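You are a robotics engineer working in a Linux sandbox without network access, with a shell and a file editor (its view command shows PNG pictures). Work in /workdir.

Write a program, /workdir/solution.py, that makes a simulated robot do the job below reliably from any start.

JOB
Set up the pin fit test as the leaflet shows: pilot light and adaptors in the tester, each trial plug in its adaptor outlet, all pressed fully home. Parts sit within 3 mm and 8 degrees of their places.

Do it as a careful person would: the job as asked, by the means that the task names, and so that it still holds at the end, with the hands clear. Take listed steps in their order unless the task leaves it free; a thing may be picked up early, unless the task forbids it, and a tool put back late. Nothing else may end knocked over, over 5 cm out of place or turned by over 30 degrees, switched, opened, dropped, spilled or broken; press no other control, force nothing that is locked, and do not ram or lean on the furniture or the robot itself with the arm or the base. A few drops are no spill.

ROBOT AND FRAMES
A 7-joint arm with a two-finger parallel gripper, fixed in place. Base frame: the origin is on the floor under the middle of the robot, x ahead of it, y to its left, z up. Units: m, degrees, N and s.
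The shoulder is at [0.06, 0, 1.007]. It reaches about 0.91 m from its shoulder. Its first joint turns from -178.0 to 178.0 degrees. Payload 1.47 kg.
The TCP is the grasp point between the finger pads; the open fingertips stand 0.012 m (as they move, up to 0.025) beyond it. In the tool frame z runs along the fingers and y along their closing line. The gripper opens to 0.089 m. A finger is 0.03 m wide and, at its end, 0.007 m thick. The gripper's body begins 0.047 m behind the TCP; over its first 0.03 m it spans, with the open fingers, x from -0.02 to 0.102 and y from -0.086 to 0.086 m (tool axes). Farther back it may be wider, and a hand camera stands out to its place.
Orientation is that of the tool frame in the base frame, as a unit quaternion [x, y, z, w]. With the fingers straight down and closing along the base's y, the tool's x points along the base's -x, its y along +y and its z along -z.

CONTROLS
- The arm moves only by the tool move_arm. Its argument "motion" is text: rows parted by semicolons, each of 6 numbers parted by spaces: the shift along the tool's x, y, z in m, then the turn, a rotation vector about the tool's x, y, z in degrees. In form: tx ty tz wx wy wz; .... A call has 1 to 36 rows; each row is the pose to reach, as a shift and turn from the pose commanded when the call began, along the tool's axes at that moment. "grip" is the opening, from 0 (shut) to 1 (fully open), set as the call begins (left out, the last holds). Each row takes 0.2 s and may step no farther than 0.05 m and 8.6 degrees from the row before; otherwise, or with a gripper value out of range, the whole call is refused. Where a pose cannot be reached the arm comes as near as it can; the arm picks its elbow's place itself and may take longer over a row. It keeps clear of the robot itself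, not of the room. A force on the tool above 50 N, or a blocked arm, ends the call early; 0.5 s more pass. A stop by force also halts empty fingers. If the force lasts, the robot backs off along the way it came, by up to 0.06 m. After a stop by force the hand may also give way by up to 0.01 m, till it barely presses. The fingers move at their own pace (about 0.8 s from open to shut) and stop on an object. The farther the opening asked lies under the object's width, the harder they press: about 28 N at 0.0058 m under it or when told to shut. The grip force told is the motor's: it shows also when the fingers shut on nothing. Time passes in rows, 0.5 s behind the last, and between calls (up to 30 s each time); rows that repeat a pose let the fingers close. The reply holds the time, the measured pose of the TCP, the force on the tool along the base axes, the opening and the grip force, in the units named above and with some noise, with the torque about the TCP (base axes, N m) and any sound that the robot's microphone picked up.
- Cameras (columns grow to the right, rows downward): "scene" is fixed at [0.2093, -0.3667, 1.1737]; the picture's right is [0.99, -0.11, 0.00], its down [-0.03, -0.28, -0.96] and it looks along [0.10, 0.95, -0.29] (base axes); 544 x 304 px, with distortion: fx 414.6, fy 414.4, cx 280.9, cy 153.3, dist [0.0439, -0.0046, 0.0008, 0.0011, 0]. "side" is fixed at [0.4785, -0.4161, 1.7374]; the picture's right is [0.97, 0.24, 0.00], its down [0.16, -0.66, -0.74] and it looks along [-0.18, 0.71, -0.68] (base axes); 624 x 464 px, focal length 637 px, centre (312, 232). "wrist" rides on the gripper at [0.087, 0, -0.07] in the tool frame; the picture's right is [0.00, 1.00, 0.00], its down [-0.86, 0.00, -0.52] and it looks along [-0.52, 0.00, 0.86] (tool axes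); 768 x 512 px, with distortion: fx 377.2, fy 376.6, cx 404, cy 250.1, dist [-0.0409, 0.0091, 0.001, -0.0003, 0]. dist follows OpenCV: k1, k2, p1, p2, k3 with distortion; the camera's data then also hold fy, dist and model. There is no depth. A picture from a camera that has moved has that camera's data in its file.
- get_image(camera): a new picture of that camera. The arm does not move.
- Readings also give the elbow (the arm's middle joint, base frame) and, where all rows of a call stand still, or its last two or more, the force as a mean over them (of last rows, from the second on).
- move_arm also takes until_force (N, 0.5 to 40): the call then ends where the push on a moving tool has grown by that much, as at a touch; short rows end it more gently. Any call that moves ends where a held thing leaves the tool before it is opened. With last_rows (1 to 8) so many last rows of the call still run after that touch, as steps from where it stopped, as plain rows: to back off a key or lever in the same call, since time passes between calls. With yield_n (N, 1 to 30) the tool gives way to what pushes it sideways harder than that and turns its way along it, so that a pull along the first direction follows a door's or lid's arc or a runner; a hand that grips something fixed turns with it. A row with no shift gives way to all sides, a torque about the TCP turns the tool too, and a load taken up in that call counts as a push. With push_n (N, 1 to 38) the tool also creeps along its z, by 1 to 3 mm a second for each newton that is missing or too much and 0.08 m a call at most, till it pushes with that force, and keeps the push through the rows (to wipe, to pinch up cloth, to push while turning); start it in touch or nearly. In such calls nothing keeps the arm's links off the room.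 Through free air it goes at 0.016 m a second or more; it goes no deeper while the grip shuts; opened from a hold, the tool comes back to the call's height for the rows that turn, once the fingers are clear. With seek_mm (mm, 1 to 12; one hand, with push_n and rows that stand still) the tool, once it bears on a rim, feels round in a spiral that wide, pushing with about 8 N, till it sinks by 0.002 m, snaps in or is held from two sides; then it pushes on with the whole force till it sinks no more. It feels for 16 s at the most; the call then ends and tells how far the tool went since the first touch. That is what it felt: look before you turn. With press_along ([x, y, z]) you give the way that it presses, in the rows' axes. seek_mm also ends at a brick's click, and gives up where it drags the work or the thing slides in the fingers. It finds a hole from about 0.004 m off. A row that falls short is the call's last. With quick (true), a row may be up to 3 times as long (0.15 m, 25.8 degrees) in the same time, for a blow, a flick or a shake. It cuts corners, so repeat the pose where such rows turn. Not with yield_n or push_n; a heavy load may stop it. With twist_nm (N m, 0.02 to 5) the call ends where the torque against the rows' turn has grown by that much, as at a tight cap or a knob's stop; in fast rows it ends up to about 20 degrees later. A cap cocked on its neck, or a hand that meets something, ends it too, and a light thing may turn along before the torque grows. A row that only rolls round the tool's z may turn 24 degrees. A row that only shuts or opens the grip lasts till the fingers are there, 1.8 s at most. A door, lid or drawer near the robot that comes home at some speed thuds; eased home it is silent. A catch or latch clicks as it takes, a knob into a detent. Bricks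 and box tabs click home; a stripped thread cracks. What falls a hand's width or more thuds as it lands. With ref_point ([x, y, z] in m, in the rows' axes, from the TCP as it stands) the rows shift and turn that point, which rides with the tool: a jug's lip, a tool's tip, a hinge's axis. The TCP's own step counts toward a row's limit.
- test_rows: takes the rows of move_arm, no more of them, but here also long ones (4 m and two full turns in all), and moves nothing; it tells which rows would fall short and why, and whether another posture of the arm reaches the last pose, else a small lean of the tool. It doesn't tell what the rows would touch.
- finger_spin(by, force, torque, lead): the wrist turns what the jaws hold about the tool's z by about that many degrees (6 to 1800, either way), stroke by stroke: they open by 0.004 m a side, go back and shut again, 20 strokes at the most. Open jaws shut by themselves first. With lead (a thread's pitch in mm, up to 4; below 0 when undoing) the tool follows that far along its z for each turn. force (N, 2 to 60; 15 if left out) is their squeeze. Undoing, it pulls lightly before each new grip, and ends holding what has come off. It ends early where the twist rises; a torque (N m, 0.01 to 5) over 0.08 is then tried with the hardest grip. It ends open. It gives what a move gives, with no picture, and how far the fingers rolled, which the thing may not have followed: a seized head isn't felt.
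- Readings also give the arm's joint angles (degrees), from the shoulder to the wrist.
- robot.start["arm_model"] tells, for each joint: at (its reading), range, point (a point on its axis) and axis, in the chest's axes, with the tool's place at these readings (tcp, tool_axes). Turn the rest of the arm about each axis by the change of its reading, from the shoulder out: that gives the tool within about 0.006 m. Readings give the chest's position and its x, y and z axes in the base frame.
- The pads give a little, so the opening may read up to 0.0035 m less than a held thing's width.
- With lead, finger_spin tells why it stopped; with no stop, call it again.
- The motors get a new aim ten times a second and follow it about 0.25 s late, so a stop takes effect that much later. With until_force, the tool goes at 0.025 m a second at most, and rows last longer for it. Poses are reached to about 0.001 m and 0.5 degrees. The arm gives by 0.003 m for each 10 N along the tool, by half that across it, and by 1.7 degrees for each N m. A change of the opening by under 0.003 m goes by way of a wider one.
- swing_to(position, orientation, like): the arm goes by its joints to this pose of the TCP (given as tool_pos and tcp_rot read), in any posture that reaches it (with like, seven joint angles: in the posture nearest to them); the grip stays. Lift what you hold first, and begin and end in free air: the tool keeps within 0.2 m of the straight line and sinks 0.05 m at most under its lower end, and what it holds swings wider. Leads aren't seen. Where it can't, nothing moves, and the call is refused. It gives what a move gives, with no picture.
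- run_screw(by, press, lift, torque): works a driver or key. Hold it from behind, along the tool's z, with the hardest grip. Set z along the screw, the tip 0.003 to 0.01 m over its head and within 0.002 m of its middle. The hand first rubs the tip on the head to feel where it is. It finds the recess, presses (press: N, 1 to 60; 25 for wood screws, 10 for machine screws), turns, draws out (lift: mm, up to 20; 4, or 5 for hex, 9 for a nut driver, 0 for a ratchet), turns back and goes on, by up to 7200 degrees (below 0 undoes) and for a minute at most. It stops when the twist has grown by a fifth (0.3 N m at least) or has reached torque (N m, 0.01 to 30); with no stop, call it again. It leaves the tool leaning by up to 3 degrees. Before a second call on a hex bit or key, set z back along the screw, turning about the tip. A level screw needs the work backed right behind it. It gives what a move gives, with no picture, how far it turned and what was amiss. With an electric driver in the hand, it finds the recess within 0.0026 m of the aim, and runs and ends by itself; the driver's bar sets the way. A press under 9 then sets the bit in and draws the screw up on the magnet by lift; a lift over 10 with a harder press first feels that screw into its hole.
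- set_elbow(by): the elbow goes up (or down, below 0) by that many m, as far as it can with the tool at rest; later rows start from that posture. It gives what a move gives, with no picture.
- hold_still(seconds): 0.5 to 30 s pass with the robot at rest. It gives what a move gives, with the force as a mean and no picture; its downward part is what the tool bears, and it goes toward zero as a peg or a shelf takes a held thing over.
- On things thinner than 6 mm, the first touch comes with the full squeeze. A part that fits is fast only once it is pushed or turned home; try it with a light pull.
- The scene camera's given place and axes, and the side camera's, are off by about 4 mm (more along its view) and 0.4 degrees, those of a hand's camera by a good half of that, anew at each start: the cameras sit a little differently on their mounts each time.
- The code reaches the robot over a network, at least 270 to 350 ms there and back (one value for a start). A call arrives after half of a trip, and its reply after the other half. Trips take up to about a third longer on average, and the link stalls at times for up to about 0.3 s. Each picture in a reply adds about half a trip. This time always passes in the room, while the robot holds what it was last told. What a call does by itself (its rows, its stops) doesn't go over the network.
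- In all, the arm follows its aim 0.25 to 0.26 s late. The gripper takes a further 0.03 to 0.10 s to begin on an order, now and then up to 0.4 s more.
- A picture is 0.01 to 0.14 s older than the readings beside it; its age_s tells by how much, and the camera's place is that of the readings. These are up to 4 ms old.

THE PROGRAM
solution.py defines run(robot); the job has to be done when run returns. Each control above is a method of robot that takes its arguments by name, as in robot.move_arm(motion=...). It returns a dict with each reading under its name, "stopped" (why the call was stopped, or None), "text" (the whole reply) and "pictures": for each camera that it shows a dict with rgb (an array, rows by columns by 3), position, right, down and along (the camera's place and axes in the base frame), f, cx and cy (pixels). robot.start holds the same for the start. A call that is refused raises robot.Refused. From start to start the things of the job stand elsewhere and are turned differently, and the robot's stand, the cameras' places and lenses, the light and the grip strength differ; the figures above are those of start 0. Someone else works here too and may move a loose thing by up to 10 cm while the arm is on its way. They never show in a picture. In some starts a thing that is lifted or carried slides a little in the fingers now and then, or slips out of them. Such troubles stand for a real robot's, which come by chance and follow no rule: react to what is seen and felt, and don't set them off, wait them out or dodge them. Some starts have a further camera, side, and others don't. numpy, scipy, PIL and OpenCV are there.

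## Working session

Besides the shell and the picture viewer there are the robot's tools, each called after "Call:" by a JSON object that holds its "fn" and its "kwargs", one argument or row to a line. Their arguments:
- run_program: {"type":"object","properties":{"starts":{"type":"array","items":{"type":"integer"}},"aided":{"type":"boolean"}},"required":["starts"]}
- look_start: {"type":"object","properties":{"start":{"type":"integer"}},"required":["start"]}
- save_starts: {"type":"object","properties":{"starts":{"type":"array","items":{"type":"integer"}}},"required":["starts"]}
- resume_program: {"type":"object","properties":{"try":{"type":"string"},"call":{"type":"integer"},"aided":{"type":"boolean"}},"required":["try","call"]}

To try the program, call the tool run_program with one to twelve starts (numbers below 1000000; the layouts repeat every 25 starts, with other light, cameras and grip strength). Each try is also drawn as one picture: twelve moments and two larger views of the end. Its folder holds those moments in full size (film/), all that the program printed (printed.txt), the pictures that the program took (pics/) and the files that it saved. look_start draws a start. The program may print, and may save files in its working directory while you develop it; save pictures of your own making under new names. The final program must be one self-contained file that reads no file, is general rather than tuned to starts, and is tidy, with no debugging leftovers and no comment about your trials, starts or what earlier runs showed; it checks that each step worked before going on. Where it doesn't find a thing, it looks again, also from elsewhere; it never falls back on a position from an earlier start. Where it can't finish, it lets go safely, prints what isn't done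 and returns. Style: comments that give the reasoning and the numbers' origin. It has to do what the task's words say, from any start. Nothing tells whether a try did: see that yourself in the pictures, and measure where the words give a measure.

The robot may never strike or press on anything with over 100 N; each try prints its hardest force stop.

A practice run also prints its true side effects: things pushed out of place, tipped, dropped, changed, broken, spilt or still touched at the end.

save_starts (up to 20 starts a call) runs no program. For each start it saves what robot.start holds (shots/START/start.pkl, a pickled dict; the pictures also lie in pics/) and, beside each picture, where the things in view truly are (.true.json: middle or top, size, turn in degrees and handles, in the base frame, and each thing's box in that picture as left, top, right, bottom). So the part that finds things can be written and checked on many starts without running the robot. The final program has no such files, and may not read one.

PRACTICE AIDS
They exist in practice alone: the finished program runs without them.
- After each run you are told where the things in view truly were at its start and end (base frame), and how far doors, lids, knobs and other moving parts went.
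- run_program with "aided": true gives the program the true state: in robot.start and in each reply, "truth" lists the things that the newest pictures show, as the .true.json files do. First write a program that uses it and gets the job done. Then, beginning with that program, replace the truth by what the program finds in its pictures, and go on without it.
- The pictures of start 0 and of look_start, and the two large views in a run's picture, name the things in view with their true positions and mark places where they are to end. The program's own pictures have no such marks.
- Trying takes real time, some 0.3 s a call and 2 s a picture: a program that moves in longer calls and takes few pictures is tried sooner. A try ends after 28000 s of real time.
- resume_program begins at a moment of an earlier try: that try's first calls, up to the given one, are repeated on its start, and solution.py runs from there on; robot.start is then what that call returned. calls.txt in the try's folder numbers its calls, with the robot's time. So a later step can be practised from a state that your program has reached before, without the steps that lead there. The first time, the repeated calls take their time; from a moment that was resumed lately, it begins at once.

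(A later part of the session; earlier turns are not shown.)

Call:
{"fn": "run_program", "kwargs": {
  "starts": [19,20,23,910,917,43,47,51,63,79]
}}

```text
start 19: the program ran to its end; ended at 1474 s after 911 calls; force stops 0; side effects: none; picture: runs/018_start19/film.png
truly, at the start (base frame, m): orange pilot light middle [0.334, 0.429, 0.786], turned 27.0 degrees; white twin adaptor middle [0.183, 0.588, 0.773], turned 46.0 degrees; black twin adaptor middle [0.605, 0.318, 0.785], turned -94.0 degrees; blue trial plug middle [0.399, 0.427, 0.77], turned 46.0 degrees; green trial plug middle [0.457, 0.337, 0.77], turned 177.0 degrees; yellow trial plug middle [0.675, 0.241, 0.779], turned -110.0 degrees; red trial plug middle [0.246, 0.44, 0.779], turned 92.0 degrees; pin fit test work board middle [0.459, 0.403, 0.765], turned -45.0 degrees; pin fit tester middle [0.493, 0.437, 0.78], turned -45.0 degrees
truly, at the end (base frame, m): orange pilot light middle [0.482, 0.426, 0.807], turned -46.0 degrees; white twin adaptor middle [0.448, 0.485, 0.804], turned -45.0 degrees; black twin adaptor middle [0.541, 0.391, 0.804], turned -45.0 degrees; blue trial plug middle [0.46, 0.497, 0.839], turned 136.0 degrees; green trial plug middle [0.553, 0.403, 0.839], turned 134.0 degrees; yellow trial plug middle [0.436, 0.473, 0.839], turned 135.0 degrees; red trial plug middle [0.529, 0.379, 0.839], turned 134.0 degrees; pin fit tester middle [0.494, 0.437, 0.78], turned -45.0 degrees; pin fit test work board middle [0.46, 0.403, 0.765], turned -45.0 degrees; pin fit test leaflet middle [0.632, 0.516, 0.883], turned -45.0 degrees
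truly, parts that move: white sample box inner wall turns from 90 (shut) to 0 (open) degrees: 0 at the start, 0 to 0 on the way, 0 at the end; white sample box wall top turns from 90 (shut) to 0 (open) degrees: -0 at the start, -0 to -0 on the way, -0 at the end; white sample box left front ear turns from 90 (shut) to 0 (open) degrees: -0 at the start, -0 to -0 on the way, -0 at the end; white sample box front wall turns from 90 (shut) to 0 (open) degrees: -0 at the start, -0 to -0 on the way, -0 at the end; white sample box right front ear turns from 90 (shut) to 0 (open) degrees: -0 at the start, -0 to -0 on the way, -0 at the end; white sample box left side turns from 90 (shut) to 0 (open) degrees: -0 at the start, -0 to -0 on the way, -0 at the end; red wire root turns from -90 (shut) to 90 (open) degrees: -0 at the start, -0 to -0 on the way, -0 at the end; red wire turns from -90 (shut) to 90 (open) degrees: -0 at the start, -0 to -0 on the way, -0 at the end
home 7 real 3918 MB 272

start 20: the program ran to its end; ended at 1637 s after 1006 calls; force stops 0; side effects: none; picture: runs/018_start20/film.png
truly, at the start (base frame, m): orange pilot light middle [0.426, 0.33, 0.774], turned 99.0 degrees; white twin adaptor middle [0.373, 0.636, 0.78], turned -54.0 degrees; black twin adaptor middle [0.633, 0.403, 0.785], turned 53.0 degrees; blue trial plug middle [0.322, 0.483, 0.77], turned -102.0 degrees; green trial plug middle [0.575, 0.283, 0.767], turned -1.0 degrees; yellow trial plug middle [0.524, 0.239, 0.779], turned 171.0 degrees; red trial plug middle [0.299, 0.602, 0.77], turned -132.0 degrees
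truly, at the end (base frame, m): orange pilot light middle [0.447, 0.532, 0.807], turned 135.0 degrees; white twin adaptor middle [0.412, 0.591, 0.804], turned -45.0 degrees; black twin adaptor middle [0.506, 0.498, 0.804], turned -45.0 degrees; blue trial plug middle [0.424, 0.603, 0.839], turned 135.0 degrees; green trial plug middle [0.517, 0.509, 0.839], turned 135.0 degrees; yellow trial plug middle [0.4, 0.579, 0.839], turned 135.0 degrees; red trial plug middle [0.493, 0.485, 0.839], turned 135.0 degrees; pin fit tester middle [0.458, 0.543, 0.78], turned -45.0 degrees; pin fit test work board middle [0.424, 0.509, 0.765], turned -45.0 degrees; pin fit test leaflet middle [0.597, 0.622, 0.883], turned -45.0 degrees
truly, parts that move: white sample box inner wall turns from 90 (shut) to 0 (open) degrees: 0 at the start, 0 to 0 on the way, 0 at the end; white sample box left front ear turns from 90 (shut) to 0 (open) degrees: -0 at the start, -0 to -0 on the way, -0 at the end; white sample box wall top turns from 90 (shut) to 0 (open) degrees: -0 at the start, -0 to -0 on the way, -0 at the end; white sample box front wall turns from 90 (shut) to 0 (open) degrees: -0 at the start, -0 to -0 on the way, -0 at the end; white sample box left side turns from 90 (shut) to 0 (open) degrees: -0 at the start, -0 to -0 on the way, -0 at the end; white sample box right front ear turns from 90 (shut) to 0 (open) degrees: -0 at the start, -0 to -0 on the way, -0 at the end; red wire root turns from -90 (shut) to 90 (open) degrees: -0 at the start, -0 to -0 on the way, -0 at the end; red wire turns from -90 (shut) to 90 (open) degrees: -0 at the start, -0 to -0 on the way, -0 at the end
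home 7 real 3873 MB 267

start 23: the program ran to its end; ended at 1836 s after 1138 calls; force stops 0; side effects: none; picture: runs/018_start23/film.png
truly, at the start (base frame, m): orange pilot light middle [0.127, 0.689, 0.786], turned -10.0 degrees; white twin adaptor middle [0.197, 0.723, 0.78], turned -159.0 degrees; black twin adaptor middle [0.588, 0.427, 0.776], turned 135.0 degrees; blue trial plug middle [0.242, 0.513, 0.779], turned 135.0 degrees; green trial plug middle [0.427, 0.325, 0.779], turned 4.0 degrees; yellow trial plug middle [0.388, 0.479, 0.77], turned 179.0 degrees; red trial plug middle [0.333, 0.558, 0.77], turned -143.0 degrees; pink plug pack middle [0.044, 0.808, 0.759], turned -45.0 degrees; pin fit test work board middle [0.353, 0.58, 0.765], turned -45.0 degrees
truly, at the end (base frame, m): orange pilot light middle [0.376, 0.603, 0.807], turned -44.0 degrees; white twin adaptor middle [0.342, 0.662, 0.804], turned -45.0 degrees; black twin adaptor middle [0.435, 0.568, 0.804], turned -45.0 degrees; blue trial plug middle [0.353, 0.673, 0.839], turned -45.0 degrees; green trial plug middle [0.447, 0.58, 0.839], turned -45.0 degrees; yellow trial plug middle [0.329, 0.649, 0.839], turned 135.0 degrees; red trial plug middle [0.422, 0.556, 0.839], turned 134.0 degrees; pin fit tester middle [0.387, 0.614, 0.78], turned -45.0 degrees; pin fit test work board middle [0.353, 0.58, 0.765], turned -45.0 degrees; pin fit test leaflet middle [0.526, 0.693, 0.883], turned -45.0 degrees
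truly, parts that move: white sample box inner wall turns from 90 (shut) to 0 (open) degrees: 0 at the start, 0 to 0 on the way, 0 at the end; white sample box left front ear turns from 90 (shut) to 0 (open) degrees: -0 at the start, -0 to -0 on the way, -0 at the end; white sample box wall top turns from 90 (shut) to 0 (open) degrees: -0 at the start, -0 to -0 on the way, -0 at the end; white sample box front wall turns from 90 (shut) to 0 (open) degrees: -0 at the start, -0 to -0 on the way, -0 at the end; white sample box left side turns from 90 (shut) to 0 (open) degrees: -0 at the start, -0 to -0 on the way, -0 at the end; white sample box right front ear turns from 90 (shut) to 0 (open) degrees: -0 at the start, -0 to -0 on the way, -0 at the end; red wire root turns from -90 (shut) to 90 (open) degrees: -0 at the start, -0 to -0 on the way, -0 at the end; red wire turns from -90 (shut) to 90 (open) degrees: -0 at the start, -0 to -0 on the way, -0 at the end
home 7 real 4307 MB 266

start 910: the program ran to its end; ended at 1372 s after 866 calls; force stops 0; side effects: none; picture: runs/018_start910/film.png
truly, at the start (base frame, m): orange pilot light middle [0.334, 0.352, 0.774], turned 17.0 degrees; white twin adaptor middle [0.14, 0.669, 0.768], turned -74.0 degrees; black twin adaptor middle [0.552, 0.342, 0.786], turned -51.0 degrees; blue trial plug middle [0.213, 0.692, 0.779], turned -37.0 degrees; green trial plug middle [0.604, 0.293, 0.779], turned 128.0 degrees; yellow trial plug middle [0.519, 0.404, 0.776], turned 168.0 degrees; red trial plug middle [0.218, 0.632, 0.77], turned -90.0 degrees; pin fit tester middle [0.423, 0.508, 0.78], turned -45.0 degrees; pin fit test work board middle [0.389, 0.474, 0.765], turned -45.0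 degrees; pin fit test leaflet middle [0.562, 0.587, 0.883], turned -45.0 degrees
truly, at the end (base frame, m): orange pilot light middle [0.412, 0.497, 0.807], turned -45.0 degrees; white twin adaptor middle [0.377, 0.555, 0.804], turned -45.0 degrees; black twin adaptor middle [0.471, 0.462, 0.804], turned -45.0 degrees; blue trial plug middle [0.389, 0.567, 0.839], turned -45.0 degrees; green trial plug middle [0.482, 0.474, 0.839], turned 135.0 degrees; yellow trial plug middle [0.365, 0.543, 0.839], turned 135.0 degrees; red trial plug middle [0.458, 0.45, 0.839], turned 135.0 degrees; pin fit tester middle [0.423, 0.508, 0.78], turned -45.0 degrees; pin fit test work board middle [0.389, 0.474, 0.765], turned -45.0 degrees; pin fit test leaflet middle [0.562, 0.587, 0.883], turned -45.0 degrees
truly, parts that move: white sample box inner wall turns from 90 (shut) to 0 (open) degrees: 0 at the start, 0 to 0 on the way, 0 at the end; white sample box wall top turns from 90 (shut) to 0 (open) degrees: -0 at the start, -0 to -0 on the way, -0 at the end; white sample box left front ear turns from 90 (shut) to 0 (open) degrees: -0 at the start, -0 to -0 on the way, -0 at the end; white sample box front wall turns from 90 (shut) to 0 (open) degrees: -0 at the start, -0 to -0 on the way, -0 at the end; white sample box right front ear turns from 90 (shut) to 0 (open) degrees: -0 at the start, -0 to -0 on the way, -0 at the end; white sample box left side turns from 90 (shut) to 0 (open) degrees: -0 at the start, -0 to -0 on the way, -0 at the end
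home 7 real 3652 MB 269

start 917: the program ran to its end; ended at 2053 s after 1276 calls; force stops 0; side effects: none; picture: runs/018_start917/film.png
truly, at the start (base frame, m): orange pilot light middle [0.498, 0.116, 0.774], turned -110.0 degrees; white twin adaptor middle [0.118, 0.575, 0.766], turned 1.0 degrees; black twin adaptor middle [0.266, 0.397, 0.775], turned 143.0 degrees; blue trial plug middle [0.247, 0.658, 0.779], turned -68.0 degrees; green trial plug middle [0.338, 0.295, 0.767], turned -71.0 degrees; yellow trial plug middle [0.383, 0.3, 0.77], turned -13.0 degrees; red trial plug middle [0.192, 0.439, 0.779], turned 172.0 degrees; pink plug pack middle [0.076, 0.634, 0.759], turned -45.0 degrees
truly, at the end (base frame, m): orange pilot light middle [0.412, 0.426, 0.807], turned 135.0 degrees; white twin adaptor middle [0.377, 0.485, 0.804], turned -45.0 degrees; black twin adaptor middle [0.471, 0.391, 0.804], turned -45.0 degrees; blue trial plug middle [0.389, 0.496, 0.839], turned -45.0 degrees; green trial plug middle [0.483, 0.403, 0.839], turned 134.0 degrees; yellow trial plug middle [0.365, 0.473, 0.839], turned 135.0 degrees; red trial plug middle [0.458, 0.379, 0.839], turned 135.0 degrees; pin fit tester middle [0.423, 0.437, 0.78], turned -45.0 degrees; pin fit test work board middle [0.389, 0.403, 0.765], turned -45.0 degrees; pin fit test leaflet middle [0.562, 0.516, 0.883], turned -45.0 degrees
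truly, parts that move: white sample box inner wall turns from 90 (shut) to 0 (open) degrees: 0 at the start, 0 to 0 on the way, 0 at the end; white sample box left front ear turns from 90 (shut) to 0 (open) degrees: -0 at the start, -0 to -0 on the way, -0 at the end; white sample box front wall turns from 90 (shut) to 0 (open) degrees: -0 at the start, -0 to -0 on the way, -0 at the end; white sample box right front ear turns from 90 (shut) to 0 (open) degrees: -0 at the start, -0 to -0 on the way, -0 at the end; white sample box left side turns from 90 (shut) to 0 (open) degrees: -0 at the start, -0 to -0 on the way, -0 at the end; white sample box wall top turns from 90 (shut) to 0 (open) degrees: -0 at the start, -0 to -0 on the way, -0 at the end; red wire root turns from -90 (shut) to 90 (open) degrees: -0 at the start, -0 to -0 on the way, -0 at the end
home 7 real 4721 MB 267

start 43: the program ran to its end; ended at 1531 s after 976 calls; force stops 0; side effects: none; picture: runs/018_start43/film.png
truly, at the start (base frame, m): orange pilot light middle [0.273, 0.5, 0.786], turned 84.0 degrees; white twin adaptor middle [0.153, 0.644, 0.77], turned -127.0 degrees; black twin adaptor middle [0.534, 0.349, 0.786], turned -49.0 degrees; blue trial plug middle [0.258, 0.594, 0.77], turned 48.0 degrees; green trial plug middle [0.586, 0.308, 0.77], turned -67.0 degrees; yellow trial plug middle [0.295, 0.442, 0.77], turned -16.0 degrees; red trial plug middle [0.347, 0.358, 0.766], turned 138.0 degrees; pin fit test work board middle [0.389, 0.474, 0.765], turned -45.0 degrees; pin fit tester middle [0.423, 0.508, 0.78], turned -45.0 degrees; pin fit test leaflet middle [0.561, 0.587, 0.883], turned -45.0 degrees
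truly, at the end (base frame, m): orange pilot light middle [0.411, 0.497, 0.807], turned -45.0 degrees; white twin adaptor middle [0.377, 0.556, 0.804], turned -45.0 degrees; black twin adaptor middle [0.47, 0.462, 0.804], turned -44.0 degrees; blue trial plug middle [0.389, 0.567, 0.839], turned 135.0 degrees; green trial plug middle [0.482, 0.474, 0.839], turned 136.0 degrees; yellow trial plug middle [0.365, 0.543, 0.839], turned 135.0 degrees; red trial plug middle [0.458, 0.45, 0.839], turned 135.0 degrees; pin fit tester middle [0.423, 0.508, 0.78], turned -45.0 degrees; pin fit test work board middle [0.389, 0.474, 0.765], turned -45.0 degrees; pin fit test leaflet middle [0.561, 0.587, 0.883], turned -45.0 degrees
truly, parts that move: white sample box inner wall turns from 90 (shut) to 0 (open) degrees: 0 at the start, 0 to 0 on the way, 0 at the end; white sample box wall top turns from 90 (shut) to 0 (open) degrees: -0 at the start, -0 to -0 on the way, -0 at the end; white sample box front wall turns from 90 (shut) to 0 (open) degrees: -0 at the start, -0 to -0 on the way, -0 at the end; white sample box right front ear turns from 90 (shut) to 0 (open) degrees: -0 at the start, -0 to -0 on the way, -0 at the end; white sample box right side turns from 90 (shut) to 0 (open) degrees: -0 at the start, -0 to -0 on the way, -0 at the end; white sample box left front ear turns from 90 (shut) to 0 (open) degrees: -0 at the start, -0 to -0 on the way, -0 at the end; white sample box left side turns from 90 (shut) to 0 (open) degrees: -0 at the start, -0 to -0 on the way, -0 at the end; red wire root turns from -90 (shut) to 90 (open) degrees: -0 at the start, -0 to -0 on the way, -0 at the end
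home 7 real 3956 MB 277

start 47: the program ran to its end; ended at 1163 s after 798 calls; force stops 0; side effects: none; picture: runs/018_start47/film.png
truly, at the start (base frame, m): orange pilot light middle [0.139, 0.543, 0.774], turned 12.0 degrees; white twin adaptor middle [0.227, 0.407, 0.77], turned 27.0 degrees; black twin adaptor middle [0.594, 0.304, 0.786], turned 35.0 degrees; blue trial plug middle [0.426, 0.317, 0.77], turned 5.0 degrees; green trial plug middle [0.509, 0.127, 0.779], turned 117.0 degrees; yellow trial plug middle [0.593, 0.211, 0.764], turned 28.0 degrees; red trial plug middle [0.234, 0.639, 0.764], turned -123.0 degrees; pin fit tester middle [0.423, 0.437, 0.78], turned -45.0 degrees; pin fit test work board middle [0.389, 0.403, 0.765], turned -45.0 degrees; pin fit test leaflet middle [0.562, 0.516, 0.883], turned -45.0 degrees
truly, at the end (base frame, m): orange pilot light middle [0.412, 0.426, 0.807], turned -45.0 degrees; white twin adaptor middle [0.377, 0.485, 0.804], turned -44.0 degrees; black twin adaptor middle [0.471, 0.391, 0.804], turned -45.0 degrees; blue trial plug middle [0.389, 0.497, 0.839], turned 136.0 degrees; green trial plug middle [0.482, 0.403, 0.839], turned -45.0 degrees; yellow trial plug middle [0.365, 0.472, 0.839], turned 136.0 degrees; red trial plug middle [0.458, 0.379, 0.839], turned 134.0 degrees; pin fit tester middle [0.423, 0.437, 0.78], turned -45.0 degrees; pin fit test work board middle [0.389, 0.403, 0.765], turned -45.0 degrees; pin fit test leaflet middle [0.562, 0.516, 0.883], turned -45.0 degrees
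truly, parts that move: white sample box inner wall turns from 90 (shut) to 0 (open) degrees: 0 at the start, 0 to 0 on the way, 0 at the end; white sample box wall top turns from 90 (shut) to 0 (open) degrees: -0 at the start, -0 to -0 on the way, -0 at the end; white sample box left front ear turns from 90 (shut) to 0 (open) degrees: -0 at the start, -0 to -0 on the way, -0 at the end; white sample box front wall turns from 90 (shut) to 0 (open) degrees: -0 at the start, -0 to -0 on the way, -0 at the end; white sample box right front ear turns from 90 (shut) to 0 (open) degrees: -0 at the start, -0 to -0 on the way, -0 at the end; white sample box left side turns from 90 (shut) to 0 (open) degrees: -0 at the start, -0 to -0 on the way, -0 at the end; red wire root turns from -90 (shut) to 90 (open) degrees: -0 at the start, -0 to -0 on the way, -0 at the end; red wire turns from -90 (shut) to 90 (open) degrees: -0 at the start, -0 to -0 on the way, -0 at the end
home 7 real 2978 MB 263

start 51: the program ran to its end; ended at 1564 s after 976 calls; force stops 0; side effects: none; picture: runs/018_start51/film.png
truly, at the start (base frame, m): orange pilot light middle [0.742, 0.008, 0.764], turned 92.0 degrees; white twin adaptor middle [0.454, 0.226, 0.777], turned 121.0 degrees; black twin adaptor middle [0.7, 0.14, 0.785], turned -89.0 degrees; blue trial plug middle [0.329, 0.427, 0.779], turned 138.0 degrees; green trial plug middle [0.493, 0.122, 0.764], turned -55.0 degrees; yellow trial plug middle [0.556, 0.149, 0.77], turned 148.0 degrees; red trial plug middle [0.466, 0.462, 0.77], turned 131.0 degrees; pin fit test work board middle [0.566, 0.226, 0.765], turned -45.0 degrees; pin fit tester middle [0.6, 0.26, 0.78], turned -45.0 degrees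; pin fit test leaflet middle [0.738, 0.339, 0.883], turned -45.0 degrees
truly, at the end (base frame, m): orange pilot light middle [0.588, 0.249, 0.807], turned 136.0 degrees; white twin adaptor middle [0.554, 0.308, 0.804], turned -45.0 degrees; black twin adaptor middle [0.647, 0.215, 0.804], turned -45.0 degrees; blue trial plug middle [0.566, 0.32, 0.839], turned -45.0 degrees; green trial plug middle [0.659, 0.226, 0.839], turned 135.0 degrees; yellow trial plug middle [0.542, 0.296, 0.839], turned 135.0 degrees; red trial plug middle [0.635, 0.202, 0.839], turned -45.0 degrees; pin fit test work board middle [0.566, 0.227, 0.765], turned -45.0 degrees; pin fit tester middle [0.6, 0.261, 0.78], turned -45.0 degrees; pin fit test leaflet middle [0.738, 0.339, 0.883], turned -45.0 degrees; pink plug pack middle [0.256, 0.454, 0.759], turned -45.0 degrees; blue fuse pack middle [0.305, 0.504, 0.759], turned -45.0 degrees
truly, parts that move: white sample box inner wall turns from 90 (shut) to 0 (open) degrees: 0 at the start, 0 to 0 on the way, 0 at the end; white sample box left front ear turns from 90 (shut) to 0 (open) degrees: -0 at the start, -0 to -0 on the way, -0 at the end; white sample box front wall turns from 90 (shut) to 0 (open) degrees: -0 at the start, -0 to -0 on the way, -0 at the end; white sample box left side turns from 90 (shut) to 0 (open) degrees: -0 at the start, -0 to -0 on the way, -0 at the end; white sample box back wall turns from 90 (shut) to 0 (open) degrees: -0 at the start, -0 to -0 on the way, -0 at the end; white sample box wall top turns from 90 (shut) to 0 (open) degrees: -0 at the start, -0 to -0 on the way, -0 at the end; white sample box right front ear turns from 90 (shut) to 0 (open) degrees: -0 at the start, -0 to -0 on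 the way, -0 at the end; red wire root turns from -90 (shut) to 90 (open) degrees: -0 at the start, -0 to -0 on the way, -0 at the end
home 7 real 4047 MB 264

start 63: the program ran to its end; ended at 1466 s after 909 calls; force stops 0; side effects: none; picture: runs/018_start63/film.png
truly, at the start (base frame, m): orange pilot light middle [0.096, 0.532, 0.764], turned -57.0 degrees; white twin adaptor middle [0.342, 0.378, 0.786], turned 149.0 degrees; black twin adaptor middle [0.524, 0.317, 0.785], turned -95.0 degrees; blue trial plug middle [0.249, 0.603, 0.77], turned -31.0 degrees; green trial plug middle [0.348, 0.305, 0.77], turned 86.0 degrees; yellow trial plug middle [0.394, 0.225, 0.764], turned 125.0 degrees; red trial plug middle [0.16, 0.567, 0.762], turned -147.0 degrees; pin fit tester middle [0.423, 0.437, 0.78], turned -45.0 degrees; pin fit test work board middle [0.389, 0.403, 0.765], turned -45.0 degrees; pin fit test leaflet middle [0.561, 0.516, 0.883], turned -45.0 degrees
truly, at the end (base frame, m): orange pilot light middle [0.412, 0.426, 0.807], turned 134.0 degrees; white twin adaptor middle [0.377, 0.485, 0.804], turned -45.0 degrees; black twin adaptor middle [0.47, 0.392, 0.804], turned -45.0 degrees; blue trial plug middle [0.389, 0.497, 0.839], turned 135.0 degrees; green trial plug middle [0.482, 0.403, 0.839], turned 135.0 degrees; yellow trial plug middle [0.365, 0.473, 0.839], turned -44.0 degrees; red trial plug middle [0.458, 0.379, 0.839], turned 135.0 degrees; pin fit tester middle [0.423, 0.437, 0.78], turned -45.0 degrees; pin fit test work board middle [0.389, 0.403, 0.765], turned -45.0 degrees; pin fit test leaflet middle [0.561, 0.516, 0.883], turned -45.0 degrees
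truly, parts that move: white sample box inner wall turns from 90 (shut) to 0 (open) degrees: 0 at the start, 0 to 0 on the way, 0 at the end; white sample box wall top turns from 90 (shut) to 0 (open) degrees: -0 at the start, -0 to -0 on the way, -0 at the end; white sample box left front ear turns from 90 (shut) to 0 (open) degrees: -0 at the start, -0 to -0 on the way, -0 at the end; white sample box front wall turns from 90 (shut) to 0 (open) degrees: -0 at the start, -0 to -0 on the way, -0 at the end; white sample box right front ear turns from 90 (shut) to 0 (open) degrees: -0 at the start, -0 to -0 on the way, -0 at the end; white sample box left side turns from 90 (shut) to 0 (open) degrees: -0 at the start, -0 to -0 on the way, -0 at the end; red wire root turns from -90 (shut) to 90 (open) degrees: -0 at the start, -0 to -0 on the way, -0 at the end; red wire turns from -90 (shut) to 90 (open) degrees: -0 at the start, -0 to -0 on the way, -0 at the end
home 7 real 3903 MB 265

start 79: the program ran to its end; ended at 1291 s after 841 calls; force stops 0; side effects: none; picture: runs/018_start79/film.png
truly, at the start (base frame, m): orange pilot light middle [0.252, 0.513, 0.774], turned -97.0 degrees; white twin adaptor middle [0.397, 0.48, 0.778], turned 53.0 degrees; black twin adaptor middle [0.61, 0.188, 0.77], turned -16.0 degrees; blue trial plug middle [0.307, 0.586, 0.791], turned -67.0 degrees; green trial plug middle [0.722, 0.251, 0.779], turned -39.0 degrees; yellow trial plug middle [0.592, 0.322, 0.776], turned 101.0 degrees; red trial plug middle [0.382, 0.406, 0.77], turned 130.0 degrees; pink plug pack middle [0.185, 0.666, 0.759], turned -45.0 degrees; pin fit test work board middle [0.495, 0.439, 0.765], turned -45.0 degrees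; pin fit tester middle [0.529, 0.473, 0.78], turned -45.0 degrees; blue fuse pack middle [0.234, 0.716, 0.759], turned -45.0 degrees
truly, at the end (base frame, m): orange pilot light middle [0.518, 0.461, 0.807], turned 134.0 degrees; white twin adaptor middle [0.483, 0.52, 0.804], turned -45.0 degrees; black twin adaptor middle [0.576, 0.427, 0.804], turned -45.0 degrees; blue trial plug middle [0.495, 0.533, 0.839], turned -44.0 degrees; green trial plug middle [0.588, 0.439, 0.839], turned -45.0 degrees; yellow trial plug middle [0.471, 0.508, 0.839], turned -45.0 degrees; red trial plug middle [0.564, 0.414, 0.839], turned 135.0 degrees; pin fit test work board middle [0.495, 0.439, 0.765], turned -45.0 degrees; pin fit tester middle [0.529, 0.473, 0.78], turned -45.0 degrees; pin fit test leaflet middle [0.667, 0.552, 0.883], turned -45.0 degrees; pink plug pack middle [0.185, 0.666, 0.759], turned -45.0 degrees; blue fuse pack middle [0.234, 0.716, 0.759], turned -45.0 degrees
truly, parts that move: white sample box inner wall turns from 90 (shut) to 0 (open) degrees: 0 at the start, 0 to 0 on the way, 0 at the end; white sample box wall top turns from 90 (shut) to 0 (open) degrees: -0 at the start, -0 to -0 on the way, -0 at the end; white sample box left front ear turns from 90 (shut) to 0 (open) degrees: -0 at the start, -0 to -0 on the way, -0 at the end; white sample box front wall turns from 90 (shut) to 0 (open) degrees: -0 at the start, -0 to -0 on the way, -0 at the end; white sample box right front ear turns from 90 (shut) to 0 (open) degrees: -0 at the start, -0 to -0 on the way, -0 at the end; white sample box left side turns from 90 (shut) to 0 (open) degrees: -0 at the start, -0 to -0 on the way, -0 at the end
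home 7 real 3505 MB 270
```

```bash
cd /workdir; cat dev/sum.py; python dev/sum.py 018
```

```text
import sys,glob,re,os
for d in sorted(glob.glob(f'/workdir/runs/{sys.argv[1]}_start*'),key=lambda d:int(d.split('start')[-1])):
    if len(sys.argv)>2 and d.split('start')[-1] not in sys.argv[2:]: continue
    t=open(d+'/notes.txt').read().split('\n'); out=[]
    for l in t:
        s=l.strip()
        num=[float(x) for x in re.findall(r'-?\d+\.?\d*',s)]
        if s.startswith('presence') or s.startswith('fingers') or s.startswith('seated'): continue
        if s.startswith('=='): out.append('\n =%s@%d'%(s.split()[1],num[-1])); continue
        if s.startswith('tester'):
            if l.startswith(' ') and (abs(num[1])>0.8 or abs(num[2])>0.8): out.append(s)
            continue
        if s.startswith('pick at') and max(map(abs,num[:3]))<1.2 and max(map(abs,num[3:]))<2: continue
        if s.startswith('gap') and abs(num[0]-num[1])<1 and max(map(abs,num[2:]))<4: continue
        if s.startswith('in hand') and num[0]>0.42 and max(map(abs,num[2:5]))<1.6 and max(map(abs,num[5:]))<4: continue
        if s.startswith('touch') and num[2]<-2: continue
        if s.startswith('in [') and num[2]<-8.5: continue
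        if s.startswith('laid') and abs(num[2])<2.5: continue
        if s.startswith('press touch') and 3.5<num[2]<7: continue
        if s.startswith('pressed') and 'snap' in s and num[2]<1.5: out.append('ok'); continue
        if s.startswith('plan'): s=re.sub(r'\s+',' ',s.replace('.0','').replace('.',''))[5:]; s=s.split(' ',1)[1]
        if s: out.append(re.sub(r'\s+',' ',s))
    res=[];n=0
    for o in out:
        if res and res[-1].rstrip('*')==o: res[-1]+='*'
        else: res.append(o)
    print('#',os.path.basename(d),'; '.join(res).replace('; \n','\n'))
# 018_start19 low fit pilot light 0.32
 =pilot@84; outlet 28 29 30 [-108 -120 -3]; tester 110 [-1.4  0.1 -0.7] 0.0; in hand 0.52 0.52 [ 0.7 -0. 0.2] [-4.5 0.6 -7.8]; ok
 =white@291; twin lead 2.3; twin lead 14.7; twin lead 21.2; outlet 66 4 0 [-326 -114 -17]; ok
 =black@460; twin lead 70.4; outlet 66 6 0 [162 -8 -5]; tester 52 [1.2 0.3 0.5] -0.1; ok
 =blue@619; ground 58 1 0 [-52 -76 -28]; gap 0.0 of 58.3 [0.3 0.2 0.1]; the fingers did not get hold of the blue plug; low fit blue plug 0.0; looking round for the blue plug; outlet 27 15 75 [ -83 -121 -28]; tester 38 [-0.   1.  -0.7] 0.0; ok
 =green@875; ground 27 2 0 [ 39 -93 -28]; outlet 27 15 75 [ 76 -115 -28]; ok
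 =yellow@1140; outlet 27 0 0 [266 -12 -11]; inward 56.0 0.02; ok
 =red@1312; outlet 27 1 0 [-177 -175 -11]; inward 65.0 0.045; in hand 0.48 0.3 [-0.7 0. 2.7] [ 0. -2.2 0. ]; ok; final [0.32, 0.45, 0.55, 0.57, 0.63]
# 018_start20 
 =pilot@57; outlet 28 30 30 [ 128 -175 -16]; inward 65.0 0.02; ok
 =white@269; twin lead 39.0; ground 66 3 0 [-118 4 -18]; twin lead 34.9; hole 66 61 30 [ 74 -115 -18]; twin lead 21.5; outlet 66 2 0 [ 0 -137 -5]; inward 27.0 0.02; ok
 =black@684; twin lead 62.3; outlet 66 12 7 [224 23 -5]; ok
 =blue@850; outlet 27 74 15 [ -61 -145 -28]; inward 35.0 0; pressed [-0.5 0. 1.5] [ 0.6 1.2 28.4] snap
 =green@1031; outlet 27 31 75 [ 274 -109 -33]; inward 64.0 0.02; ok
 =yellow@1187; outlet 27 0 0 [ 262 -171 -11]; inward 80.0 0.045; in hand 0.38 0.38 [-0.5 -0. -0. ] [-0. -1.1 0. ]; ok
 =red@1349; ground 58 1 0 [-162 -73 -28]; outlet 27 15 75 [ -76 -115 -28]; ok; final [0.41, 0.5, 0.6, 0.62, 0.7]
# 018_start23 
 =pilot@55; outlet 28 29 30 [-237 -133 -4]; inward 23.0 0.02; ok
 =white@244; twin lead 44.1; outlet 36 17 8 [-210 -62 -11]; in hand 0.49 0.48 [ 1.7 -0.1 -0.4] [ 0. 3. -0.]; ok
 =black@402; twin lead 105.9; ground 27 19 7 [279 13 -23]; inward 69.0 0.02; in hand 0.52 0.41 [ 0.8 -0. 1.6] [ 0. 3.4 -0. ]; twin lead 34.4; outlet 66 64 23 [ -75 -114 -18]; tester 53 [-0.9  0.4  0.8] -0.2; in hand 0.52 0.51 [ 1.4 0. -0.1] [ 0. 7.8 -0. ]; twin lead 79.4; outlet 66 2 0 [189 -3 -5]; swing stopped: the held thing left the tool; the commanded pose is now the measured one; looking round for the black adaptor; twin lead 92.3; outlet 66 2 0 [190 -3 -4]; ok
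 =blue@830; outlet 27 15 15 [ -32 -176 -11]; inward 66.0 0.02; press touch [0.2 0.5 7.2] [-0.3 -0.3 3.8]; pressed [-0.5 -0.9 1.8] [ 0.2 0.3 28.4] snap
 =green@1002; outlet 16 0 0 [ 232 -178 -11]; inward 72.0 0.045; ok
 =yellow@1158; hole 27 8 83 [ 91 -91 -28]; in hand 0.49 0.48 [-1.7 -0. -0.5] [-0. -2.2 -0. ]; outlet 27 8 7 [ 150 -105 4]; in hand 0.35 0.17 [0.8 0. 1.7] [-0. -1.3 0. ]; touch [ 1. 0.2 -1.7] [0. 1.5 3.2]; in [ 0.8 0.4 -8.5] [-0.8 0.1 10.7]; press touch [1.1 0.4 7. ] [-0.8 -0.9 7. ]; pressed [0.9 0.2 2.1] [-0.5 -1.6 29.4] snap
 =red@1433; ground 58 1 0 [ -7 -79 -28]; outlet 27 8 83 [ -74 -115 -28]; tester 27 [-0.8  1.6 -2. ] 0.3; outlet 27 7 83 [ -89 -115 -28]; tester 31 [ 1.1 -1.8  0.1] -0.6; ok; final [0.3, 0.38, 0.57, 0.59, 0.65]
# 018_start43 
 =pilot@51; outlet 28 22 22 [-100 -113 -4]; ok
 =white@242; twin lead 0.5; twin lead 5.7; twin lead 4.8; outlet 36 11 15 [-286 -97 -20]; ok
 =black@402; twin lead 29.8; outlet 66 2 0 [190 -35 -4]; gap 0.0 of 65.8 [0. 0.2 0.1]; the fingers did not get hold of the black adaptor; low fit black adaptor 0.15; looking round for the black adaptor; twin lead 45.2; outlet 66 8 82 [127 -28 -17]; press touch [0.5 0.9 7.3] [-0.6 -0.5 3.8]; ok
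 =blue@620; ground 58 1 0 [-170 -57 -28]; outlet 27 15 75 [ 74 -100 -28]; tester 38 [-0.6  1.  -0.9] -0.2; ok
 =green@886; outlet 27 14 75 [255 -35 -28]; tester 27 [ 0.1 -1.5  2.7] 0.3; ok
 =yellow@1051; ground 27 1 0 [ -40 -145 -28]; the red plug may have been moved; anew; ground 27 0 0 [ -40 -146 -28]; inward 36.0 0.02; outlet 27 75 15 [ -74 -116 -28]; touch [-0. 1.1 0.5] [ 0. -0.2 5.2]; borne [0.4 1.5 0.4] [-0.5 -0.3 7.8]; sought [ -0.5 -1.6 -10.1] [-0.8 -2.1 6. ]; ok
 =red@1372; outlet 27 3 68 [ 53 -161 -31]; inward 51.0 0; ok; final [0.38, 0.45, 0.6, 0.6, 0.69]
# 018_start47 
 =pilot@49; outlet 28 30 30 [-277 -128 -15]; inward 18.0 0; ok
 =white@226; twin lead 28.7; outlet 66 4 0 [-118 -161 -20]; inward 51.0 0.02; swing stopped: the held thing left the tool; the commanded pose is now the measured one; looking round for the white adaptor; twin lead 57.6; outlet 36 3 15 [-106 -130 -13]; inward 20.0 0.02; ok
 =black@440; twin lead 71.0; outlet 66 14 15 [217 25 -5]; ok
 =blue@588; outlet 27 7 82 [ 93 -90 -28]; tester 13 [-0.6  1.1  0.1] -0.5; ok
 =green@728; outlet 16 0 0 [ 280 -160 -11]; inward 86.0 0.045; ok
 =yellow@867; outlet 16 15 75 [280 -34 -34]; inward 70.0 0.02; ok
 =red@1011; outlet 16 8 82 [-277 15 -34]; ok; final [0.33, 0.42, 0.57, 0.59, 0.66]
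# 018_start51 
 =pilot@56; ground 28 11 11 [285 -74 -34]; inward 75.0 0.045; in hand 0.42 0.42 [0.1 0.1 0.2] [-1. 0.7 0. ]; outlet 28 52 37 [-132 -61 -22]; ok
 =white@376; twin lead 73.5; outlet 66 29 15 [ -79 -132 -13]; inward 22.0 0; ok
 =black@536; twin lead 64.2; outlet 66 4 0 [156 -16 -5]; ok
 =blue@676; outlet 16 0 0 [-309 -76 -11]; ok
 =green@838; outlet 16 68 22 [ 14 -175 -34]; inward 65.0 0.045; ok
 =yellow@978; ground 27 1 0 [ 46 -103 -28]; outlet 27 68 22 [ 75 -116 -28]; ok
 =red@1269; hole 27 16 83 [-236 56 -29]; outlet 27 0 0 [ 215 -104 3]; ok; final [0.32, 0.47, 0.61, 0.59, 0.69]
# 018_start63 
 =pilot@53; outlet 28 75 15 [-299 -173 -35]; inward 63.0 0.02; in hand 0.38 0.38 [0.3 0. 0. ] [-0.3 0.4 -1. ]; ok
 =white@275; twin lead 61.5; outlet 36 22 15 [ -15 -100 -5]; ok
 =black@430; twin lead 70.1; the yellow plug may have been moved; outlet 66 5 0 [156 -15 -6]; ok
 =blue@589; ground 27 8 7 [-238 -16 -28]; pick at [0.4 0.3 1.3] [-0.5 -0.8 1.6]; in hand 0.2 0.2 [ 0. -0.1 -0.2] [-0. 0.7 0. ]; outlet 27 15 75 [ -74 -115 -28]; ok
 =green@858; outlet 27 15 75 [ 47 -143 -28]; inward 33.0 0.045; refused; tester 27 [-0.  -0.9  2.5] 0.0; ok
 =yellow@1040; ground 27 2 7 [ 129 -182 -39]; inward 72.0 0.045; outlet 27 22 68 [ -90 -114 -28]; ok
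 =red@1301; outlet 27 23 75 [-286 -94 -37]; refused*; ok; final [0.34, 0.42, 0.56, 0.57, 0.66]
# 018_start79 
 =pilot@58; outlet 28 31 30 [-224 -169 -16]; ok
 =white@249; twin lead 63.5; outlet 36 3 15 [-101 -90 -13]; touch [ 0.7 0.6 -1.1] [1.5 2.2 2.9]; ok
 =black@402; twin lead 83.7; outlet 36 11 15 [ 258 -145 -20]; inward 60.0 0.045; in hand 0.68 0.6 [-2.6 -0. 1.7] [-0. -5.8 -0.1]; ok
 =blue@563; outlet 16 0 0 [-237 -78 1]; ok
 =green@693; outlet 16 8 8 [293 -22 -11]; inward 83.0 0.02; in hand 0.45 0.24 [ 2. -0. 1.9] [ 0. 0.4 -0. ]; ok
 =yellow@847; ground 16 7 7 [143 -60 -22]; in hand 0.37 0.37 [0.3 0. 0.4] [ 0. -0.3 -0. ]; laid [0.6 0.1 6. ] [-0.6 -1. 4.2]; the yellow plug did not go in; in hand 0.39 0.39 [ 0.2 -0. 0.6] [ 0. -0.8 -0. ]; laid [1.1 0. 5.3] [-0.3 -0.9 3.6]; outlet 16 53 37 [ 77 -101 -22]; ok
 =red@1133; outlet 27 22 67 [ -56 -145 -28]; inward 35.0 0; tester 12 [-0.4  1.   0. ] -0.2; ok; final [0.36, 0.44, 0.62, 0.59, 0.71]
# 018_start910 
 =pilot@52; outlet 28 22 22 [ 46 -175 -15]; inward 65.0 0; tester 115 [-1.   0.1 -0.8] 0.0; ok
 =white@251; twin lead 61.9; ground 27 7 7 [-321 -84 -30]; twin lead 35.9; outlet 66 61 30 [ -89 -117 -18]; ok
 =black@500; twin lead 67.1; outlet 66 1 0 [208 -28 -5]; ok
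 =blue@645; outlet 16 8 8 [-279 -20 -11]; ok
 =green@788; outlet 16 0 0 [280 -26 -11]; inward 70.0 0.02; ok
 =yellow@939; ground 16 8 7 [135 -13 -22]; outlet 16 53 37 [ 75 -115 -22]; tester 51 [-0.9  0.3  0.7] 0.0; in hand 0.36 0.36 [-0.5 -0.1 -0.2] [ 0. -0. -0.]; ok
 =red@1190; outlet 27 30 60 [-238 -64 -28]; tester 26 [-1.  2. -1.] -0.2; ok; tester 167 [ 0.7 -1.4 -0.5] 0.2; final [0.34, 0.44, 0.58, 0.6, 0.63]
# 018_start917 
 =pilot@56; outlet 28 30 30 [ 280 -176 -16]; inward 96.0 0.045; ok
 =white@253; twin lead 62.3; outlet 36 3 15 [-315 -118 -25]; ok
 =black@408; twin lead 80.8; outlet 66 37 23 [ -82 -145 -17]; inward 35.0 0; in hand 0.34 0.3 [1.8 0. 3.1] [-0.1 -3.5 0.1]; the black adaptor did not go in; in hand 0.28 0.23 [-2.8 0. 1.3] [-0. -7.2 0. ]; touch [1.6 1.1 6.3] [-0.5 -0.3 4.1]; borne [1.4 0.9 6.3] [0.1 0.9 7.4]; sought [0.5 1.2 0.2] [-0.5 0.4 8. ]; the black adaptor did not go in; in hand 0.23 0.23 [1.1 0. 0.2] [-0. 1.9 -0. ]; touch [0.1 0.4 0.4] [-0.9 -0.6 4.1]; borne [-0.2 1.4 -0.5] [-1. -0.1 7.3]; sought [-4.4 2. -4. ] [-0.2 -0.3 7.8]; in [-5.8 4.3 -5.2] [-0.1 0.1 12. ]; the black adaptor did not go in; in hand 0.35 0.23 [-5.2 -0. -6.9] [ 0. 2.3 -0. ]; touch [1. 2. 5.1] [-0.2 -0.6 3.5]; borne [1.3 1.6 5. ] [0.2 1.2 7.6]; sought [ 3.5 1. -1.4] [ 0.5 -0.5 7.8]; the black adaptor did not go in; in hand 0.15 0.15 [ 0.1 0. -0.4] [ 0. 1.4 -0. ]; touch [0. 1.1 0.8] [-0.1 -0.4 3.9]; borne [0. 2.1 0.4] [-0. 0.2 7.2]; sought [-0.7 -2.5 -0.2] [-0.3 0.3 7.8]; the black adaptor did not go in; in hand 0.33 0.14 [ 2.4 0. -4.8] [ 0. 15. -0.]; the black adaptor did not go in; in hand 0.14 0.13 [-2. 0. -2.1] [-0. -0.5 0. ]; the black adaptor did not go in; in hand 0.26 0.26 [-1.8 -0. -1.5] [ 0. -1.9 -0. ]; the black adaptor did not go in; in hand 0.1 0.1 [ 0.2 -0. -0. ]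 [-0. 0. 0.]; the black adaptor did not go in; no place to leave the black adaptor; looking round for the black adaptor; twin lead 48.9; ground 27 8 8 [-75 -87 -18]; twin lead 114.6; outlet 66 37 53 [ -75 -115 -18]; the green plug may have been moved; anew; twin lead 109.6; outlet 66 37 53 [ -75 -115 -18]; touch [ 1. 0.3 -0.2] [-0.7 -0.6 6. ]; borne [ 1. 0.3 -0.2] [-0.1 0.1 7.7]; sought [ 2.1 0.1 -11.3] [-1.2 0.9 7.5]; ok
 =blue@1278; outlet 16 0 0 [-281 30 -11]; ok
 =green@1435; ground 27 8 15 [ 37 -173 -34]; inward 63.0 0.02; outlet 27 14 75 [ -90 -115 -28]; refused; tester 21 [-0.4  0.9 -0.7] 0.1; ok
 =yellow@1704; outlet 27 22 67 [ 73 -134 -28]; inward 24.0 0; refused**; no way True; no free way for the arm; ok
 =red@1896; outlet 27 0 0 [-165 -164 -11]; inward 54.0 0.045; ok; final [0.4, 0.51, 0.64, 0.62, 0.69]
```

View /workdir/runs/018_start917/film.png

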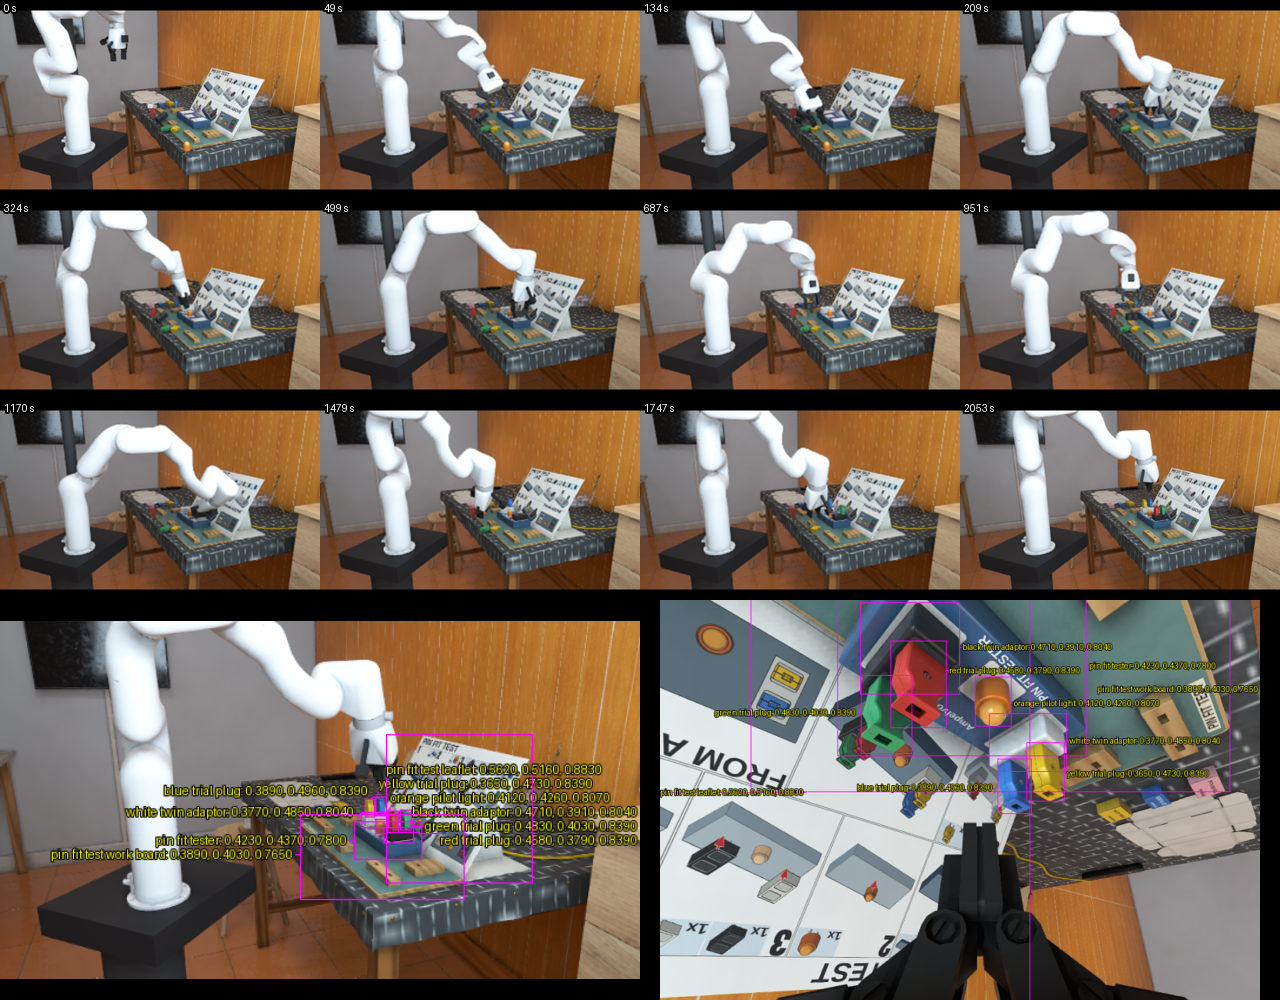

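```bash
cd /workdir; export OMP_NUM_THREADS=1 OPENBLAS_NUM_THREADS=1; cat dev/t34.py; python dev/t34.py 018_start917 "black adaptor" "[0,1,2,3,4,5,6,7,8,9,10,11]"
```

```text
exec(open('/workdir/dev/lib.py').read())
run,name=sys.argv[1],sys.argv[2]
sel=eval(sys.argv[3]) if len(sys.argv)>3 else range(8)
D=trace('/workdir/runs/'+run); L=D['log']; ims=[]
shape=PARTS[name].shape
H=[i for i,l in enumerate(L) if l['tag']=='hand' and l['name']==name]
for n in sel:
    if n>=len(H): break
    i=H[n]; l=L[i]
    j=[j for j in range(i) if L[j]['tag']=='pic'][-1]
    v=D['view'](j); P=v.tool@inverse(l['after'])
    q=[L[k] for k in range(j) if L[k]['tag']=='call'][-1]
    print(n,i,L[j]['time'],(carry(inverse(D['kit']),P[:3,3])/MM).round(1),q['q'],((q['tool']-v.tool)[:3,3]/MM).round(1),turn_between(q['tool'],v.tool).round(2))
    im,M=cut(v,carry(P,shape.middle),0.05,380)
    raw=im.copy()
    draw(im,M,v,shape,P,(255,0,255))
    ims+=[raw,im]
save('a',tile(ims,4))
0 304 464.9 [ 66.7 -17.7  61.4] [35.9 24.9 -0.9 96.8 25.2 64.5 68. ] [ 0. -0.  0.] 0.17
1 322 485.7 [ 63.  -17.9  64.5] [37.7 23.8 -1.2 97.4 21.7 63.3 71.1] [-0.2 -0.  -0.1] 0.16
2 349 532.0 [ 67.8 -18.1  64.8] [38.9 22.7  0.7 98.2 13.  61.  77.8] [-0.1  0.2 -0.1] 0.1
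3 390 603.8 [-193.4  -20.3   65.3] [ 63.3  28.1   1.2  92.8  15.   55.3 101. ] [0.1 0.1 0.1] 0.14
4 431 674.2 [-189.7  -20.2   58. ] [ 73.2  32.7   2.4  84.6 -15.8  71.8 -53.6] [-0.3 -0.  -0.2] 0.05
5 471 743.9 [193.4 -20.2  61.3] [25.  30.1  0.  89.4 17.7 67.4 62.2] [-0.   0.1 -0.2] 0.08
6 498 778.1 [191.1 -20.2  60.6] [ 41.7  19.6   0.7 110.3 -40.7  56.1 -67.5] [ 0.3  0.1 -0. ] 0.05
7 524 810.2 [  -0.7 -120.1   59.3] [ 38.2   9.5  -0.7 123.8  38.4  57.7  58.2] [ 0.   0.3 -0.1] 0.12
8 550 842.2 [  -0.  -120.3   57.6] [ 62.3   8.1   3.6 124.4 -31.9  63.2 -50.4] [ 0.  -0.   0.1] 0.1
9 650 1028.5 [ -53.8 -111.8   59.2] [ 56.1   1.4   2.2 129.9   7.7  43.6 128.2] [ 0.  -0.  -0.1] 0.12
10 736 1157.8 [ 65.3 -18.5  65.1] [  22.7   36.1    2.3   88.5   47.3   82.5 -128.4] [ 0.2  0.2 -0.2] 0.1
```

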